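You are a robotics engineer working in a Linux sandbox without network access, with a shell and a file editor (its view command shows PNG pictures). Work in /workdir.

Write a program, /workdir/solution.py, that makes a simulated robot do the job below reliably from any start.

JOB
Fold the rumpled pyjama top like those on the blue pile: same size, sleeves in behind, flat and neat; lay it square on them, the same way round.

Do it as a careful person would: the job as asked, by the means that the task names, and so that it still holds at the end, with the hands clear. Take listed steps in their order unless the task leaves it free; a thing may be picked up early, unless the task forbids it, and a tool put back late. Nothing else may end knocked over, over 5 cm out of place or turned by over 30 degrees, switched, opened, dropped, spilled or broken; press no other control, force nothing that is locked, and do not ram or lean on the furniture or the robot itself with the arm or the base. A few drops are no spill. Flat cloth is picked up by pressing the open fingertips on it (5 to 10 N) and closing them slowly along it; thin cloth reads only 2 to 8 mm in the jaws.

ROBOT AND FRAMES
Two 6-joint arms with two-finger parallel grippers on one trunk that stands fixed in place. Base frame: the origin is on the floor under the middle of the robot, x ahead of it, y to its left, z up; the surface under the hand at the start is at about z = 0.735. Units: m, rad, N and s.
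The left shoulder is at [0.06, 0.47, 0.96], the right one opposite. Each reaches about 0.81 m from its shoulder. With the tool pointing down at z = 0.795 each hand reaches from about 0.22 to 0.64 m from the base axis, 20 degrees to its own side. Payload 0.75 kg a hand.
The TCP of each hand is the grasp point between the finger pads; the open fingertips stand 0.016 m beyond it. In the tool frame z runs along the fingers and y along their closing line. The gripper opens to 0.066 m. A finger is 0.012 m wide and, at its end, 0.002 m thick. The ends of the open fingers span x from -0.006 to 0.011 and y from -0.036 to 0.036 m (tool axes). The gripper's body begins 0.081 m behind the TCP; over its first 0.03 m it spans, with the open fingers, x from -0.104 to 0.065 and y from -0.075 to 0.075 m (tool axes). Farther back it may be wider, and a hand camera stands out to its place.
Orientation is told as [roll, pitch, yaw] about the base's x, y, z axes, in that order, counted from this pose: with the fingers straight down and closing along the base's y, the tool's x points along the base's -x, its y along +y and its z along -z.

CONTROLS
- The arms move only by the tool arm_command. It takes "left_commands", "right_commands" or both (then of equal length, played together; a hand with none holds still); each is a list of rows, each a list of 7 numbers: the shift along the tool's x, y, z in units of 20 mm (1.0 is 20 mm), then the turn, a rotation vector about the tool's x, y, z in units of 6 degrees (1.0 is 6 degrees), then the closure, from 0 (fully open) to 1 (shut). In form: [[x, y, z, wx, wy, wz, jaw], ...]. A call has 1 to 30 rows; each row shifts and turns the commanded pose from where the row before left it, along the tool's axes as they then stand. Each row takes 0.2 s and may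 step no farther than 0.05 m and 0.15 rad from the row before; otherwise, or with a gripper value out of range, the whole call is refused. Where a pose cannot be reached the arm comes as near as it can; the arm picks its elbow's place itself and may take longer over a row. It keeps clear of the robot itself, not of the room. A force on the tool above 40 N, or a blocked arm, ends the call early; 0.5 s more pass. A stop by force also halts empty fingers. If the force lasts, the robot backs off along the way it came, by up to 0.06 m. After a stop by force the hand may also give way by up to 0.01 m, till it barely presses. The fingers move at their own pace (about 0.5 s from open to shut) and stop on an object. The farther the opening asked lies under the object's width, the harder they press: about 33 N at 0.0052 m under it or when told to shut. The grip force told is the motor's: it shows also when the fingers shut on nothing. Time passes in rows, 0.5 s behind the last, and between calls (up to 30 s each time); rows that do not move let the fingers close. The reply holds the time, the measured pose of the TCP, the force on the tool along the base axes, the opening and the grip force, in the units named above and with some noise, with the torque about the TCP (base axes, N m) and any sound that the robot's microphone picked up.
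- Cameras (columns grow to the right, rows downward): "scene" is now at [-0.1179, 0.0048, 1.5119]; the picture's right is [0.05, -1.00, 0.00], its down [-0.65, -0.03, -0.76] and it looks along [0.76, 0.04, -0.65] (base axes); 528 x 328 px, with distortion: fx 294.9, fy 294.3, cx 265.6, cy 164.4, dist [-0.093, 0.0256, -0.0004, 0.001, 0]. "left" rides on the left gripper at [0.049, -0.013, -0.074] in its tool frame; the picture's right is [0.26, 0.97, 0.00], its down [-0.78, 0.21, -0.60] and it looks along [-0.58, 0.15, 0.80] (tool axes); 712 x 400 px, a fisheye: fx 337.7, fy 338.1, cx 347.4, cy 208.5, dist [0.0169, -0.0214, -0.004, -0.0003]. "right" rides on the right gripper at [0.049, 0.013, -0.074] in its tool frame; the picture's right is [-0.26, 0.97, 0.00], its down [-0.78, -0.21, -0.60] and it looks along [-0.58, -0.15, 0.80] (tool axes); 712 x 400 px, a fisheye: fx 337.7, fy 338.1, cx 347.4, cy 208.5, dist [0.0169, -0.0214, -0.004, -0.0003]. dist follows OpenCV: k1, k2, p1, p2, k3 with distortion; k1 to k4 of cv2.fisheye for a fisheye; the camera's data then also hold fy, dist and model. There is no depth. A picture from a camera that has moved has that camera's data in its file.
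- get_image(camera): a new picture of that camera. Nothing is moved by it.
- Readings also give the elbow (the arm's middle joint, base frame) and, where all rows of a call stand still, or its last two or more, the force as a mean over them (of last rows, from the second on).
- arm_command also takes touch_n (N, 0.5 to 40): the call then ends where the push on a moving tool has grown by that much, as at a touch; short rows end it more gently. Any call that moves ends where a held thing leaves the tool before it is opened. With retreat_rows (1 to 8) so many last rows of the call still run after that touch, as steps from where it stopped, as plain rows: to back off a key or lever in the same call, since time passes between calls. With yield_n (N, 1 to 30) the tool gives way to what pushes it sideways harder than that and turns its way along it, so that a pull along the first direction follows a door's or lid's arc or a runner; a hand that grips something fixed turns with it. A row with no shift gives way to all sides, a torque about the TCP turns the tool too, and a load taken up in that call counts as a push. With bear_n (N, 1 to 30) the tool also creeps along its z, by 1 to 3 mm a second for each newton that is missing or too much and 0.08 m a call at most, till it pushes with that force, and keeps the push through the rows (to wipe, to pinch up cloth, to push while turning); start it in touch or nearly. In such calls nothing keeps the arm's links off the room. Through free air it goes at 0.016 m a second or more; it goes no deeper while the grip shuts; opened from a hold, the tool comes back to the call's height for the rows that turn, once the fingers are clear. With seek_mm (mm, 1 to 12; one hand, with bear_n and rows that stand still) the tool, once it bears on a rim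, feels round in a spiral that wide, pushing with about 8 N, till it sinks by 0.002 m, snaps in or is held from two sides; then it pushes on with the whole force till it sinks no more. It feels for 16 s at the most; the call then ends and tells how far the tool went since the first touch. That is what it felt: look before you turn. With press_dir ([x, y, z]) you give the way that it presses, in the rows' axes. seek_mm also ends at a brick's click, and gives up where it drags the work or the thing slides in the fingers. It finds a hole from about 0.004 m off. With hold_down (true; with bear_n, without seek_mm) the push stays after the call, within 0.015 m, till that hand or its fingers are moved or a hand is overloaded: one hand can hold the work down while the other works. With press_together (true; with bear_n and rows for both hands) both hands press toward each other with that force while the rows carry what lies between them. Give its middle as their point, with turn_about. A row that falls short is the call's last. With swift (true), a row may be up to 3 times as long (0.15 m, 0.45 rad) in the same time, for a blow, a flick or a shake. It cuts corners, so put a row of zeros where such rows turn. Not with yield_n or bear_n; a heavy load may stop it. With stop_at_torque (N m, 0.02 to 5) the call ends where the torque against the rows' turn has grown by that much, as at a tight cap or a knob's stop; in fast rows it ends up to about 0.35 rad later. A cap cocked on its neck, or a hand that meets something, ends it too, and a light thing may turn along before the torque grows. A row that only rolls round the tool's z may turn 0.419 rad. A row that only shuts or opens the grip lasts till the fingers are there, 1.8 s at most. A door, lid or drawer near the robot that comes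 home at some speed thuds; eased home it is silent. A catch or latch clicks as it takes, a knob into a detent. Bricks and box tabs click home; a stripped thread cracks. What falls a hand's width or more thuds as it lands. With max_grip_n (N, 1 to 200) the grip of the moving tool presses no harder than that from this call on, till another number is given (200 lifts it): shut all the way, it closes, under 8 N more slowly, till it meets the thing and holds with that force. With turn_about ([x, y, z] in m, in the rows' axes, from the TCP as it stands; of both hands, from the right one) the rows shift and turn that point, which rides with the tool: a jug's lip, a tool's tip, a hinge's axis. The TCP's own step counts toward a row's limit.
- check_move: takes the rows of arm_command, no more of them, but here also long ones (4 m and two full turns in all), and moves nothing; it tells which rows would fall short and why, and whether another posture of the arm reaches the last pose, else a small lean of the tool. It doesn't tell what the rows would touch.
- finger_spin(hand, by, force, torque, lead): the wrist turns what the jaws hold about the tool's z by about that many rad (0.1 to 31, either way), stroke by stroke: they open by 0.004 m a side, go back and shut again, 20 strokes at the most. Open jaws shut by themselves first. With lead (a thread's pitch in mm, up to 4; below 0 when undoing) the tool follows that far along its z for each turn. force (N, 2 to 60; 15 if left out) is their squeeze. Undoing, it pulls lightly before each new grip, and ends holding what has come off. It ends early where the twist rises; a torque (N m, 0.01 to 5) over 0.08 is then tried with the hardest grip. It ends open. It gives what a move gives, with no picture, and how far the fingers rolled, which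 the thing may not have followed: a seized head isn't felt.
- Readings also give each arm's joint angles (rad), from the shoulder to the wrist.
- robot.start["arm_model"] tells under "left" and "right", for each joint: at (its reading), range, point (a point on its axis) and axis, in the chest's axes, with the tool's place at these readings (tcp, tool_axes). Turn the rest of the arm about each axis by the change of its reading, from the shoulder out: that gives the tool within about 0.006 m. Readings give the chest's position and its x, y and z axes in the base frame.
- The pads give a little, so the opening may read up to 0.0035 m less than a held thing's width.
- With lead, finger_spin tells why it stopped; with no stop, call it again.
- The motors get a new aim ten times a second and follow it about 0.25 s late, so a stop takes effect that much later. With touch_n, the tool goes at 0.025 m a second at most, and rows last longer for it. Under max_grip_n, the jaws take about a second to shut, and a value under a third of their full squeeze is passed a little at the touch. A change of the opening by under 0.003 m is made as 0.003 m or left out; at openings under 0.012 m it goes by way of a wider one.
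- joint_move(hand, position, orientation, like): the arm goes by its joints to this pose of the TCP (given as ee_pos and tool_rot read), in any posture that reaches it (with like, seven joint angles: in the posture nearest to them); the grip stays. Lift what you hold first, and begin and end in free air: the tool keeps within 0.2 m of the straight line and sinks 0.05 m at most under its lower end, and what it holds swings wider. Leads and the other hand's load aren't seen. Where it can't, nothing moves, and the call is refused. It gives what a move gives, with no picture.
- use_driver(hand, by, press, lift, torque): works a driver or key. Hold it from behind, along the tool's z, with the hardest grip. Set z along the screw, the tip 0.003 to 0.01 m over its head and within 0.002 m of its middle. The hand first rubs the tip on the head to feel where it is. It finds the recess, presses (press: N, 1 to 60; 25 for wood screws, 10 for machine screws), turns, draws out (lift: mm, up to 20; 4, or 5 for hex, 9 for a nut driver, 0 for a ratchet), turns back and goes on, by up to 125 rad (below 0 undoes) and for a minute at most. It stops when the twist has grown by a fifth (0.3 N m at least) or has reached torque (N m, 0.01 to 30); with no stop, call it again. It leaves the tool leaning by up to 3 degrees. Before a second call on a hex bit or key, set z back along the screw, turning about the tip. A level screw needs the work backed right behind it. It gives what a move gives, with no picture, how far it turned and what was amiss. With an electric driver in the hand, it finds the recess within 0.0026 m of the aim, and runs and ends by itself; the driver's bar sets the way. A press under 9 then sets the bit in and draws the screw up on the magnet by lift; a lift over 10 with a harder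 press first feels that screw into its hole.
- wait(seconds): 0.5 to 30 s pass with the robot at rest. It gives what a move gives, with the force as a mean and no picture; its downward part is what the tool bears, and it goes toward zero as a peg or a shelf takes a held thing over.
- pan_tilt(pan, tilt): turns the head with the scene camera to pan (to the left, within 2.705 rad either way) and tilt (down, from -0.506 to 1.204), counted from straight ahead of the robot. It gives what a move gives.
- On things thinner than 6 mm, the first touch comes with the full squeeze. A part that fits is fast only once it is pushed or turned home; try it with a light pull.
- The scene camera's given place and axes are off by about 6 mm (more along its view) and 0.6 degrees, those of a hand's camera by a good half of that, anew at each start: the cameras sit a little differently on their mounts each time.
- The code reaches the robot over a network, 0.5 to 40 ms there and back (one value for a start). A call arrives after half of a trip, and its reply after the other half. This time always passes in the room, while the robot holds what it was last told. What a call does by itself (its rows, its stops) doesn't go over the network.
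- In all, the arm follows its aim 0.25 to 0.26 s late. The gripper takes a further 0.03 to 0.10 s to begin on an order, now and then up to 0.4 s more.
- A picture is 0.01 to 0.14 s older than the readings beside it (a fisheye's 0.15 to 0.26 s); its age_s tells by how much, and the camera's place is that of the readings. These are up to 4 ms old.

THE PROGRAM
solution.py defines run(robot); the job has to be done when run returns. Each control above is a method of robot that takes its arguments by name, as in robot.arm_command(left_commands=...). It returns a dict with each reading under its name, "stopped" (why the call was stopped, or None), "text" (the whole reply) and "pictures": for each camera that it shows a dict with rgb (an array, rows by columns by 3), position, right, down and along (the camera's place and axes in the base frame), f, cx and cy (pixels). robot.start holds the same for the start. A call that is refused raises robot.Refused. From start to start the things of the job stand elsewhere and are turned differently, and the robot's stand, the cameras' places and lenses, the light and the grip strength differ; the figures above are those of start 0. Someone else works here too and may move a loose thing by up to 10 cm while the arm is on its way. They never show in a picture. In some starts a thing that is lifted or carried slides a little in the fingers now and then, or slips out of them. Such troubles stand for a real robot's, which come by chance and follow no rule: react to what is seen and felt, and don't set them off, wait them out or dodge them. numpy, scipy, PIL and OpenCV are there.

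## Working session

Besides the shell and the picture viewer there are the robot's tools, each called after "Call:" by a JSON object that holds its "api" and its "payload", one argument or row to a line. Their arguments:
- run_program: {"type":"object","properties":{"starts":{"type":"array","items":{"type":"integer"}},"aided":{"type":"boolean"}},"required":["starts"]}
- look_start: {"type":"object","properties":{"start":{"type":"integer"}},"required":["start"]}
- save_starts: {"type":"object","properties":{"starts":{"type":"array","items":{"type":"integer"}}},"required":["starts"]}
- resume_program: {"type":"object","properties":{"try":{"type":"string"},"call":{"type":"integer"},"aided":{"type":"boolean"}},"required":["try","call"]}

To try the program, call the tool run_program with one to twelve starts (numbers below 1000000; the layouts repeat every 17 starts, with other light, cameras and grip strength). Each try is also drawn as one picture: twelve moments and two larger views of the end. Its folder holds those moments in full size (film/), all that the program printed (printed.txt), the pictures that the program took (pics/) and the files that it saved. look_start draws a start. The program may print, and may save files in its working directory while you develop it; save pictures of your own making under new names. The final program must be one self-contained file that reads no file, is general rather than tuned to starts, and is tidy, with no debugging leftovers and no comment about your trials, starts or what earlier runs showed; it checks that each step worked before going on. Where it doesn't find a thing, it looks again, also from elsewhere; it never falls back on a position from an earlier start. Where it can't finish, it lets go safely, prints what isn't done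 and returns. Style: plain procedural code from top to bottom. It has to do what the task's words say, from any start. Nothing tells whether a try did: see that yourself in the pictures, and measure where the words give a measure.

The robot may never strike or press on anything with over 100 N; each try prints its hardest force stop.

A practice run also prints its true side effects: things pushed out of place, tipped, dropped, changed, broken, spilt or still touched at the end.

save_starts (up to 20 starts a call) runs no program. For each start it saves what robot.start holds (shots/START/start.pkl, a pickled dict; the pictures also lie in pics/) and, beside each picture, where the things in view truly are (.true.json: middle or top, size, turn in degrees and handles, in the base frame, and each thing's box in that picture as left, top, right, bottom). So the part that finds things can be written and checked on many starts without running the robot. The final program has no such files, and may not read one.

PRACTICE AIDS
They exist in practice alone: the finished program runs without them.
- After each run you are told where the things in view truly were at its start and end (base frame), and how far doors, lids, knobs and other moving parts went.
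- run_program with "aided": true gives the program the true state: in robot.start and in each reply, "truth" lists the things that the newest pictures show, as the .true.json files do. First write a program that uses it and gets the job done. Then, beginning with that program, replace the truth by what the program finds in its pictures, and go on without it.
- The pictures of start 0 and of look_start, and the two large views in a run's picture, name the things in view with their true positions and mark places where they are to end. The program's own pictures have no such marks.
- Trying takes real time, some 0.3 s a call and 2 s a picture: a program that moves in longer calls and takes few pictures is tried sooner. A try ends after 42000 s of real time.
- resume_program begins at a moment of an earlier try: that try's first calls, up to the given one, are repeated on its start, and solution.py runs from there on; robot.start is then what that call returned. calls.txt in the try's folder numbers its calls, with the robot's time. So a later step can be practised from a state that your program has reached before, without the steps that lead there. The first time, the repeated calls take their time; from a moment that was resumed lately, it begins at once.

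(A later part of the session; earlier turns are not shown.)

View /workdir/pics/a.png

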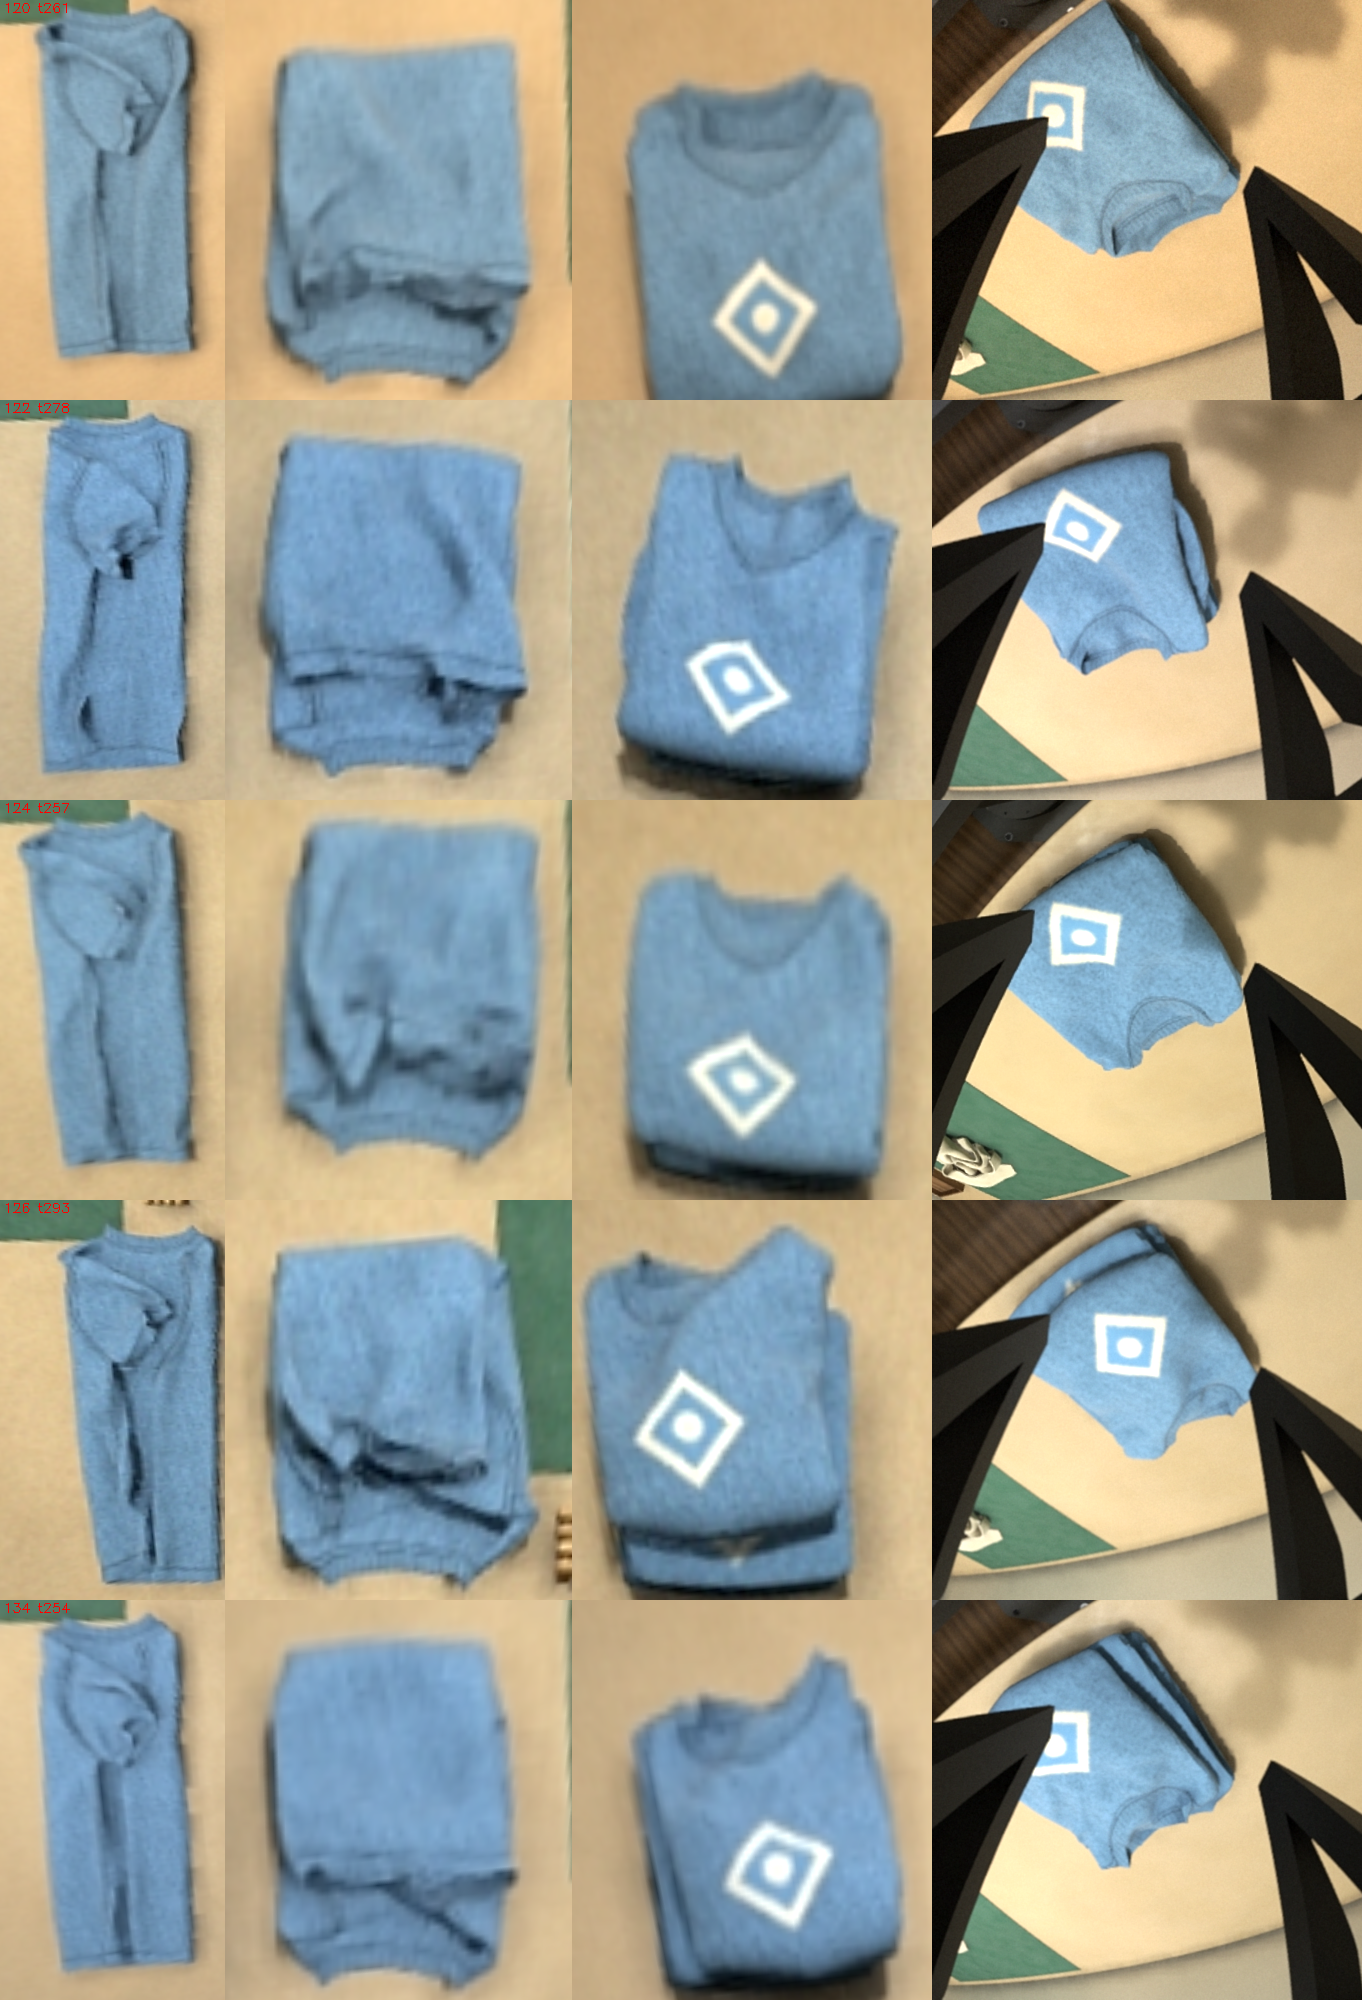

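```bash
cd /workdir/dev; for a in 120:186:240 126:235:270 134:195:233; do IFS=: read s t0 t1 <<< $a; echo == $s; awk -v a=$t0 -v b=$t1 '$1>a && $1<b' /workdir/runs/048_start$s/log.txt | grep -vE "pile \{|fine|< pinch|< lift|< lay_on| bare " | sed -E 's/\(<pic>.*z:0.743\},//; s/ q4=-?[0-9.]+//g; s/(pic \[[^]]*(left|right).\]).*/\1/; s/ \(0\.[0-9]+, [-0-9.]+, 0.745.*//' | cut -c1-8,14-200; done
```

```text
== 120
 186.8    #115 3  l[ 0.345 -0.058  0.76 ] e[-2. -1.  3.] F[-5.  9.  9.] w65.8 r[ 0.337 -0.219  0.758] e[-1.  0.  1.] F[ 0. -1.  8.] w65.3
 190.2    #116 14  l[ 0.377 -0.064  0.753] e[ 1. -5.  3.] F[ 0. -2.  9.] w6.5
 193.6    #117 14  r[ 0.367 -0.216  0.753] e[-2.  1.  3.] F[-5. -6. 13.] w4.5
 194.8    #118 1  r[ 0.368 -0.217  0.754] e[-1.  0. -2.] F[ 5.  5. -7.] w14.5
 196.4    #119 5  r[ 0.347 -0.211  0.758] e[-1. -0.  1.] F[-5. -4. 20.] w66.0
 199.8    #120 14  r[ 0.377 -0.211  0.754] e[-2. -1.  4.] F[-6. -6.  9.] w4.5
 200.6    #121 1  r[ 0.378 -0.212  0.755] e[-1. -2. -2.] F[ 3.  2. -2.] w15.5
 202.2    #122 5  r[ 0.36  -0.204  0.758] e[ 2. -0.  1.] F[-6. -7. 10.] w66.0
 205.0    #123 14  r[ 0.376 -0.2    0.753] e[-13.   1.   3.] F[-1. -3.  2.] w16.8 !! stopped in row 12 (right hand): the force on the tool passed its limit at 41 N (the readings are from after th
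 206.2    #124 1  r[ 0.377 -0.2    0.755] e[1. 1. 2.] F[-2. -3.  3.] w6.5
 206.2    #125 pic ['147_scene'] [[0.379, -0.115, 0.746], [0.382, -0.178, 0.749], [0.431, -0.11, 0.752], [0.397, -0.187, 0.739]] [0.364, -0.146, 0.741] 0.25 pile (0.393, 0.091, 0.766, 5.0)
 206.2    #126 pic ['148_left']
 206.2    #127 pic ['149_right']
 208.1    #128 4  l[ 0.397 -0.073  0.831] e[ 2. -8. 11.] F[-13.  19.   0.] w5.0 r[ 0.397 -0.195  0.828] e[4. 5. 8.] F[-0.  0. -8.] w5.3
 208.1    #129 pic ['151_scene'] [[0.397, -0.12, 0.809], [0.403, -0.174, 0.82], [0.431, -0.108, 0.769], [0.408, -0.184, 0.792]] [0.376, -0.149, 0.813] 0.21 pile (0.393, 0.091, 0.766, 5.0)
 210.0    #130 6  l[ 0.436 -0.066  0.996] e[-1. -3. 14.] F[-0. -1. -6.] w5.0 r[ 0.44  -0.2    0.993] e[1. 1. 9.] F[ 1.  1. -7.] w5.3
 212.9    #131 12  l[0.255 0.162 1.013] e[ 1. -3.  6.] F[  7. -12.   2.] w4.7 r[0.263 0.019 0.989] e[2. 1. 8.] F[ -6. -16.  -5.] w5.3
 213.7    #132 1  l[0.253 0.165 1.007] e[-1. -0. -0.] F[  7. -12.   4.] w4.7 r[0.259 0.016 0.981] e[-2. -2. -0.] F[ 8. 19.  3.] w5.3
 213.7    #133 pic ['155_scene'] [[0.269, 0.118, 0.986], [0.259, 0.04, 0.969], [0.26, 0.124, 0.921], [0.256, 0.042, 0.938]] [0.25, 0.075, 0.981] 0.1 pile (0.393, 0.091, 0.766, 5.0)
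 217.2    #134 14  l[0.427 0.173 0.818] e[ 0. -7.  1.] F[-10.   6.   2.] w5.0 r[0.412 0.035 0.817] e[-1.  5.  3.] F[-17. -19.   1.] w5.3
 218.0    #135 1  l[0.426 0.179 0.817] e[-0. -1.  1.] F[ 12. -10.  -4.] w5.0 r[0.411 0.032 0.815] e[-2.  1.  2.] F[16. 24. -2.] w5.3
 218.0    #136 pic ['158_scene'] [[0.435, 0.133, 0.797], [0.412, 0.055, 0.804], [0.375, 0.132, 0.787], [0.397, 0.058, 0.785]] [0.41, 0.091, 0.806] 0.23 pile (0.395, 0.091, 0.766, 4.0)
 218.0  over 0.024804378950045957 [[0, 0, 0, 0, 0, 0, 0], [0, 4, 10, 17, 20, 25, 30], [20, 22, 22, 23, 25, 27, 10], [0, 0, 0, 0, 0, 0, 0]]
 221.5    #137 14  l[0.247 0.146 1.01 ] e[-1.  4.  3.] F[-0. -2. -8.] w4.7 r[ 0.27  -0.004  0.981] e[-1. -1.  0.] F[ 0.  6. -4.] w5.3
 222.3    #138 1  l[0.251 0.143 1.004] e[ 2.  1. -3.] F[-6.  7. -3.] w4.7 r[ 0.272 -0.002  0.978] e[ 0.  0. -3.] F[ -6. -10.  -1.] w5.3
 222.3    #139 pic ['161_scene'] [[0.267, 0.097, 0.983], [0.27, 0.022, 0.966], [0.266, 0.101, 0.913], [0.265, 0.026, 0.931]] [0.256, 0.055, 0.979] 0.11 pile (0.395, 0.091, 0.766, 4.0)
 225.8    #140 14  l[0.419 0.173 0.814] e[ 1. -5. -2.] F[-11.   6.   3.] w5.0 r[0.419 0.029 0.813] e[-0.  0.  0.] F[-14. -16.   4.] w5.3
 226.6    #141 1  l[0.417 0.178 0.817] e[-1. -0.  1.] F[ 10. -10.  -4.] w5.0 r[0.42  0.03  0.814] e[1. 1. 1.] F[-16. -16.   4.] w5.3
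 226.6    #142 pic ['164_scene'] [[0.431, 0.134, 0.797], [0.42, 0.053, 0.803], [0.368, 0.122, 0.782], [0.397, 0.052, 0.785]] [0.412, 0.088, 0.806] 0.22 pile (0.405, 0.093, 0.766, 5.0)
 226.6  over 0.013418845334369786 [[0, 0, 0, 0, 0, 0, 0], [0, 1, 4, 9, 12, 14, 14], [24, 24, 24, 22, 22, 22, 23], [0, 0, 0, 0, 0, 0, 0]]
 230.1    #143 14  l[0.247 0.133 1.008] e[-0.  4.  0.] F[-1. -1. -9.] w4.7 r[ 0.279 -0.015  0.979] e[ 1. -2. -2.] F[ 0.  2. -7.] w5.3
 230.1    #144 pic ['166_scene'] [[0.266, 0.089, 0.987], [0.275, 0.01, 0.967], [0.267, 0.093, 0.913], [0.27, 0.016, 0.932]] [0.259, 0.043, 0.98] 0.11 pile (0.405, 0.093, 0.766, 5.0)
 233.8    #145 14  l[0.416 0.172 0.814] e[ 3. -5. -2.] F[-8.  5.  4.] w5.0 r[0.424 0.03  0.814] e[0. 2. 1.] F[-16. -17.   3.] w5.3
 234.6    #146 1  l[0.412 0.176 0.819] e[-1. -0.  2.] F[ 11. -10.  -5.] w4.7 r[0.424 0.028 0.815] e[0. 0. 2.] F[15. 18. -3.] w5.3
 234.6    #147 pic ['169_scene'] [[0.429, 0.133, 0.799], [0.422, 0.052, 0.804], [0.365, 0.119, 0.781], [0.4, 0.052, 0.786]] [0.412, 0.086, 0.807] 0.22 pile (0.406, 0.094, 0.766, 5.0)
 234.6  over 0.006605493588681852 [[0, 0, 0, 0, 0, 0, 0], [0, 0, 5, 6, 8, 9, 9], [26, 25, 24, 22, 19, 19, 18], [3, 2, 0, 0, 0, 0, 0]]
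 237.1    #148 8  l[0.487 0.207 0.827] e[-0.  1. -1.] F[-12.   6.   0.] w50.5 r[0.504 0.025 0.827] e[ 0. -1. -1.] F[0. 1. 2.] w50.3
 238.2    #149 3  l[0.486 0.211 0.91 ] e[-1.  5.  2.] F[-2. -0. -8.] w50.5 r[0.506 0.025 0.915] e[ 2. -1.  7.] F[19. 19. -0.] w50.3
 238.2    #150 pic ['172_scene'] [[0.431, 0.132, 0.784], [0.441, 0.052, 0.783], [0.365, 0.119, 0.781], [0.397, 0.05, 0.794]] [0.467, 0.088, 0.779] 0.26 pile (0.406, 0.094, 0.766, 5.0)
 238.2  TRUE wiped centre [-57, -1, 7] top 35 corners [[-146, -78, -10], [-142, 98, -21], [48, -95, 6], [49, 93, 11]] neck [60, -11, 2] hem [28, 36, 7] [31, -45, 6] 0.26
== 126
 235.6    #139 9  l[0.413 0.111 0.786] e[ -6. -11. -19.] F[  7. -13.  16.] w66.0
 236.9    #140 4  l[0.419 0.123 0.889] e[ 0.  1. -7.] F[-1. -0. -7.] w66.0
 236.9  < slide (left, {score:1.250, centre:[0.39  0.072], angle:-0.059, size:[0.216 0.18 ]}, 0.777, {centre:[0.41 0.11], angle:0.000}) -> {centre:[0.411 0.112], angle:0.027}
 239.9    #141 12  l[0.239 0.502 1.023] e[-1.  2. -7.] F[ 4. -1. -5.] w66.0 r[ 0.238 -0.5    1.028] e[-2.  0. -2.] F[5. 1. 6.] w65.0
 239.9    #142 pic ['163_scene'] [[0.4, -0.109, 0.748], [0.428, -0.18, 0.752], [0.438, -0.123, 0.751], [0.434, -0.213, 0.742]] [0.355, -0.153, 0.737] 0.29 pile
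 239.9  < find_packet (<(380, 581)>, -3.074) -> {centre:[ 0.462 -0.143], angle:-3.074, size:[0.24  0.186], fill:0.974}
 244.8    #143 18  l[ 0.369 -0.076  0.79 ] e[-2.  4. -4.] F[ 1. -2.  3.] w66.0 r[ 0.378 -0.22   0.79 ] e[-2. -3. -5.] F[1. 1. 6.] w65.0
 244.8    #144 pic ['165_left']
 244.8  < find_again  [ 0.374 -0.086]) -> [0.019 0.017]
 244.8    #145 pic ['166_right']
 244.8  < find_again  [ 0.383 -0.212]) -> [0.011 0.004]
 246.4    #146 4  l[ 0.387 -0.061  0.757] e[-1. -0.  0.] F[-3.  5.  5.] w66.0 r[ 0.389 -0.212  0.759] e[0. 3. 2.] F[-6. -4.  5.] w65.0
 250.3    #147 14  l[ 0.421 -0.064  0.745] e[ 3. -4. -4.] F[-9. 17. 10.] w7.8
 253.7    #148 14  r[ 0.422 -0.204  0.755] e[3. 7. 5.] F[-8. -4. 13.] w6.0
 253.7    #149 pic ['171_scene'] [[0.415, -0.115, 0.749], [0.444, -0.178, 0.754], [0.45, -0.124, 0.752], [0.449, -0.21, 0.739]] [0.401, -0.153, 0.737] 0.24 pile (0.425, 0.109, 0.766, 2.0)
 253.7    #150 pic ['172_left']
 253.7    #151 pic ['173_right']
 255.7    #152 4  l[ 0.441 -0.065  0.815] e[ 3. -4. -4.] F[-1.  0. -7.] w4.9 r[ 0.442 -0.199  0.818] e[ 3.  5. -2.] F[-1.  0. -7.] w5.5
 255.7    #153 pic ['175_scene'] [[0.447, -0.109, 0.813], [0.465, -0.164, 0.807], [0.466, -0.118, 0.784], [0.46, -0.2, 0.792]] [0.418, -0.144, 0.802] 0.21 pile (0.425, 0.109, 0.766, 2.0)
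 257.6    #154 6  l[ 0.484 -0.059  0.98 ] e[ 3. -3. -6.] F[-0. -1. -5.] w4.9 r[ 0.485 -0.195  0.989] e[ 1.  6. -1.] F[-12.  -7.  -4.] w5.5
 260.8    #155 13  l[0.304 0.204 1.007] e[ 3. -4. -6.] F[  7. -10.  -1.] w4.7 r[0.296 0.054 1.006] e[-0.  3. -7.] F[ -8. -18.  -7.] w5.2
 261.5    #156 1  l[0.301 0.208 1.013] e[-0. -1.  0.] F[  6. -11.  -0.] w4.7 r[0.295 0.053 1.016] e[-1.  2.  3.] F[ 1.  5. -7.] w5.2
 261.5    #157 pic ['179_scene'] [[0.372, 0.072, 0.921], [0.316, 0.09, 0.993], [0.331, 0.139, 0.984], [0.306, 0.055, 0.986]] [0.285, 0.123, 1.005] 0.1 pile (0.425, 0.109, 0.766, 2.0)
 265.1    #158 14  l[0.477 0.205 0.818] e[-3. -6.  2.] F[-12.   2.   3.] w4.7 r[0.468 0.052 0.812] e[-6.  2. -1.] F[-0.  4.  4.] w5.2
 265.8    #159 1  l[0.478 0.21  0.815] e[-2. -1. -1.] F[ 2. -8.  6.] w4.7 r[0.473 0.054 0.815] e[-1.  4.  2.] F[-17. -10.   2.] w5.2
 265.8    #160 pic ['182_scene'] [[0.46, 0.081, 0.778], [0.486, 0.099, 0.798], [0.495, 0.144, 0.785], [0.477, 0.07, 0.791]] [0.466, 0.13, 0.807] 0.19 pile (0.425, 0.109, 0.766, 2.0)
 265.8  over 0.00395361969321419 [[0, 0, 2, 2, 0, 0, 0], [6, 14, 16, 12, 8, 4, 0], [0, 0, 0, 0, 0, 0, 0], [0, 0, 0, 0, 0, 0, 0]]
 268.2    #161 8  l[0.562 0.228 0.828] e[ 3.  7. -1.] F[-17.   7.   1.] w50.2 r[0.555 0.025 0.828] e[ 4. -3.  1.] F[-17. -13.   3.] w50.2
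 269.4    #162 3  l[0.565 0.227 0.91 ] e[5. 7. 1.] F[ 0. -0. -6.] w50.2 r[0.556 0.028 0.909] e[5. 0. 2.] F[-0.  0. -6.] w50.2
 269.4    #163 pic ['185_scene'] [[0.46, 0.081, 0.779], [0.491, 0.1, 0.793], [0.492, 0.144, 0.781], [0.48, 0.071, 0.791]] [0.542, 0.126, 0.774] 0.24 pile (0.425, 0.109, 0.766, 2.0)
 269.4  TRUE wiped centre [7, 7, 17] top 44 corners [[-80, 84, 8], [-77, -73, 20], [106, -77, 16], [108, 98, 4]] neck [118, 13, -3] hem [34, -29, 2] [66, -11, 16] 0.24
== 134
 196.1    #126 3  l[ 0.342 -0.065  0.758] e[-1.  1.  1.] F[ 4. -5.  5.] w65.3 r[ 0.345 -0.215  0.759] e[-1.  0.  2.] F[-0.  2.  9.] w65.5
 199.4    #127 14  l[ 0.371 -0.071  0.753] e[-1. -5.  4.] F[-2.  1. 10.] w4.8
 202.7    #128 14  r[ 0.376 -0.212  0.755] e[-0.  0.  5.] F[-7. -6. 15.] w8.3
 204.0    #129 1  l[ 0.371 -0.07   0.754] e[-1. -3. -2.] F[  8. -19.  -6.] w14.7
 205.6    #130 5  l[ 0.35  -0.074  0.756] e[-3. -1. -1.] F[-12.  22.  12.] w66.0
 209.1    #131 14  l[ 0.382 -0.08   0.752] e[-0. -6.  3.] F[-2.  5.  9.] w5.1
 209.1    #132 pic ['154_scene'] [[0.392, -0.12, 0.753], [0.372, -0.157, 0.748], [0.429, -0.112, 0.755], [0.391, -0.209, 0.737]] [0.363, -0.136, 0.736] 0.22 pile (0.394, 0.094, 0.766, 6.0)
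 209.1    #133 pic ['155_left']
 209.1    #134 pic ['156_right']
 210.5    #135 4  l[ 0.397 -0.08   0.814] e[-2. -1. -5.] F[ 1. -3. -6.] w4.8 r[ 0.397 -0.208  0.817] e[ 3.  5. -3.] F[-1.  0. -8.] w7.8
 210.5    #136 pic ['158_scene'] [[0.417, -0.12, 0.804], [0.398, -0.159, 0.811], [0.444, -0.112, 0.773], [0.404, -0.208, 0.78]] [0.381, -0.138, 0.803] 0.21 pile (0.394, 0.094, 0.766, 6.0)
 212.1    #137 5  l[ 0.44  -0.077  0.975] e[-1. -1. -9.] F[-1.  1. -8.] w4.8 r[ 0.441 -0.208  0.986] e[ 2.  4. -1.] F[ 1.  2. -8.] w7.8
 215.1    #138 12  l[0.252 0.147 0.991] e[ 1. -0. -7.] F[  8. -12.   1.] w4.8 r[0.269 0.006 1.004] e[ 3.  2. -6.] F[ -7. -16.  -7.] w7.6
 215.8    #139 1  l[0.251 0.146 0.999] e[ 0. -1.  1.] F[ 0. -0. -9.] w4.8 r[0.267 0.004 1.013] e[0. 1. 2.] F[ 1.  3. -8.] w7.6
 215.8    #140 pic ['162_scene'] [[0.275, 0.102, 0.966], [0.269, 0.053, 1.006], [0.279, 0.099, 0.923], [0.268, 0.007, 0.972]] [0.245, 0.081, 0.993] 0.09 pile (0.394, 0.094, 0.766, 6.0)
 219.4    #141 14  l[0.41  0.159 0.813] e[-5. -5. -1.] F[-10.   6.   3.] w4.8 r[0.436 0.02  0.818] e[-5. -1.  2.] F[-15. -16.   3.] w7.8
 220.2    #142 1  l[0.416 0.163 0.814] e[ 1. -1. -0.] F[ 2. -3. -1.] w4.8 r[0.442 0.023 0.819] e[1. 2. 3.] F[-16. -15.   4.] w7.8
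 220.2    #143 pic ['165_scene'] [[0.419, 0.113, 0.785], [0.441, 0.073, 0.812], [0.376, 0.116, 0.788], [0.428, 0.028, 0.785]] [0.415, 0.101, 0.806] 0.19 pile (0.394, 0.094, 0.766, 6.0)
 220.2  over -0.01636110071634786 [[0, 0, 0, 0, 0, 0, 0], [0, 0, 0, 0, 0, 0, 0], [0, 0, 0, 0, 0, 0, 0], [15, 19, 15, 7, 0, 0, 0]]
 223.7    #144 14  l[0.257 0.161 0.999] e[ 3. -0.  2.] F[-0. -0. -9.] w4.8 r[0.261 0.02  1.008] e[ 1.  3. -3.] F[-2. -3. -8.] w7.6
 224.4    #145 1  l[0.254 0.164 0.997] e[-0.  2. -1.] F[  7. -11.   2.] w4.8 r[0.26  0.017 1.012] e[ 0. -0.  2.] F[ 7. 20.  2.] w7.6
 224.4    #146 pic ['168_scene'] [[0.275, 0.114, 0.95], [0.265, 0.066, 1.005], [0.278, 0.124, 0.918], [0.26, 0.025, 0.971]] [0.245, 0.098, 0.991] 0.1 pile (0.394, 0.094, 0.766, 6.0)
 227.9    #147 14  l[0.417 0.167 0.813] e[-2.  2. -2.] F[-10.   3.   2.] w4.8 r[0.433 0.021 0.822] e[-2. -0.  6.] F[-14. -14.   3.] w7.8
 228.7    #148 1  l[0.421 0.165 0.813] e[ 2. -1. -1.] F[-11.   5.   2.] w4.8 r[0.438 0.023 0.816] e[2. 2. 0.] F[-17. -17.   4.] w7.8
 228.7    #149 pic ['171_scene'] [[0.405, 0.113, 0.784], [0.441, 0.072, 0.809], [0.374, 0.125, 0.787], [0.422, 0.032, 0.784]] [0.416, 0.103, 0.804] 0.19 pile (0.394, 0.094, 0.766, 6.0)
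 228.7  over -0.007856951524872646 [[0, 0, 0, 0, 0, 0, 0], [0, 0, 0, 0, 0, 0, 0], [0, 0, 0, 0, 0, 0, 0], [7, 9, 7, 1, 0, 0, 0]]
 231.0    #150 8  l[0.502 0.177 0.823] e[ 3.  2. -4.] F[-14.   8.   1.] w50.4 r[ 0.516 -0.006  0.828] e[ 3. -5. -2.] F[-3. -4. -2.] w50.4
 232.1    #151 3  l[0.503 0.177 0.907] e[ 4.  2. -0.] F[-2.  1. -6.] w50.4 r[ 0.519 -0.004  0.907] e[ 7. -3. -2.] F[-0.  1. -7.] w50.4
 232.1    #152 pic ['174_scene'] [[0.404, 0.112, 0.785], [0.458, 0.074, 0.796], [0.372, 0.124, 0.788], [0.423, 0.031, 0.79]] [0.435, 0.089, 0.813] 0.22 pile (0.394, 0.094, 0.766, 6.0)
 232.1  TRUE wiped centre [-29, -16, 18] top 61 corners [[-117, -88, 14], [-107, 56, 2], [66, -88, 4], [73, 74, 12]] neck [40, -9, 36] hem [12, 17, 8] [62, -27, 19] 0.22
```

```bash
cd /workdir/dev; ls; cat build.sh; wc -l p*_*.py
```

```text
air.py
air2.py
all.py
base0.py
base1.py
build.sh
e.sh
ev.sh
fake.py
fits.py
fr.py
fr2.py
fr3.py
fv.py
grid.py
hang.py
hh.py
hl.py
hm.py
hooks.py
hv.py
lg.sh
look.py
lv.py
ly.py
mont.py
nk.py
offs.py
old
p1_core.py
p2_table.py
p2_zfit.py
p3_air.py
p4_pinch.py
p5_fold.py
p6_pile.py
p8_begin.py
pk.py
plot.py
pw.py
raw.py
rl.sh
seq.py
sim1.py
sim2.py
sim3.py
sim4.py
sim5.py
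sim6.py
sim7.py
sm.sh
sp.py
sub.py
sv.py
sw.py
sw2.py
te.py
tr.py
tst.py
tt.sh
tv.py
two.py
undef.py
x10.py
x11.py
x12.py
x13.py
x14.py
x15.py
x16.py
x17.py
x4.py
x5.py
x6.py
x7.py
x8.py
x9.py
xc.py
xr.py
xt.py
xv.py
zoom.py
#!/bin/bash
cd /workdir/dev; cat p[0-8]_*.py "$@" hooks.py > ../solution.py; python3 -m py_compile ../solution.py
  372 p1_core.py
  169 p2_table.py
  123 p2_zfit.py
  191 p3_air.py
  148 p4_pinch.py
  211 p5_fold.py
  212 p6_pile.py
  121 p8_begin.py
 1547 total
```

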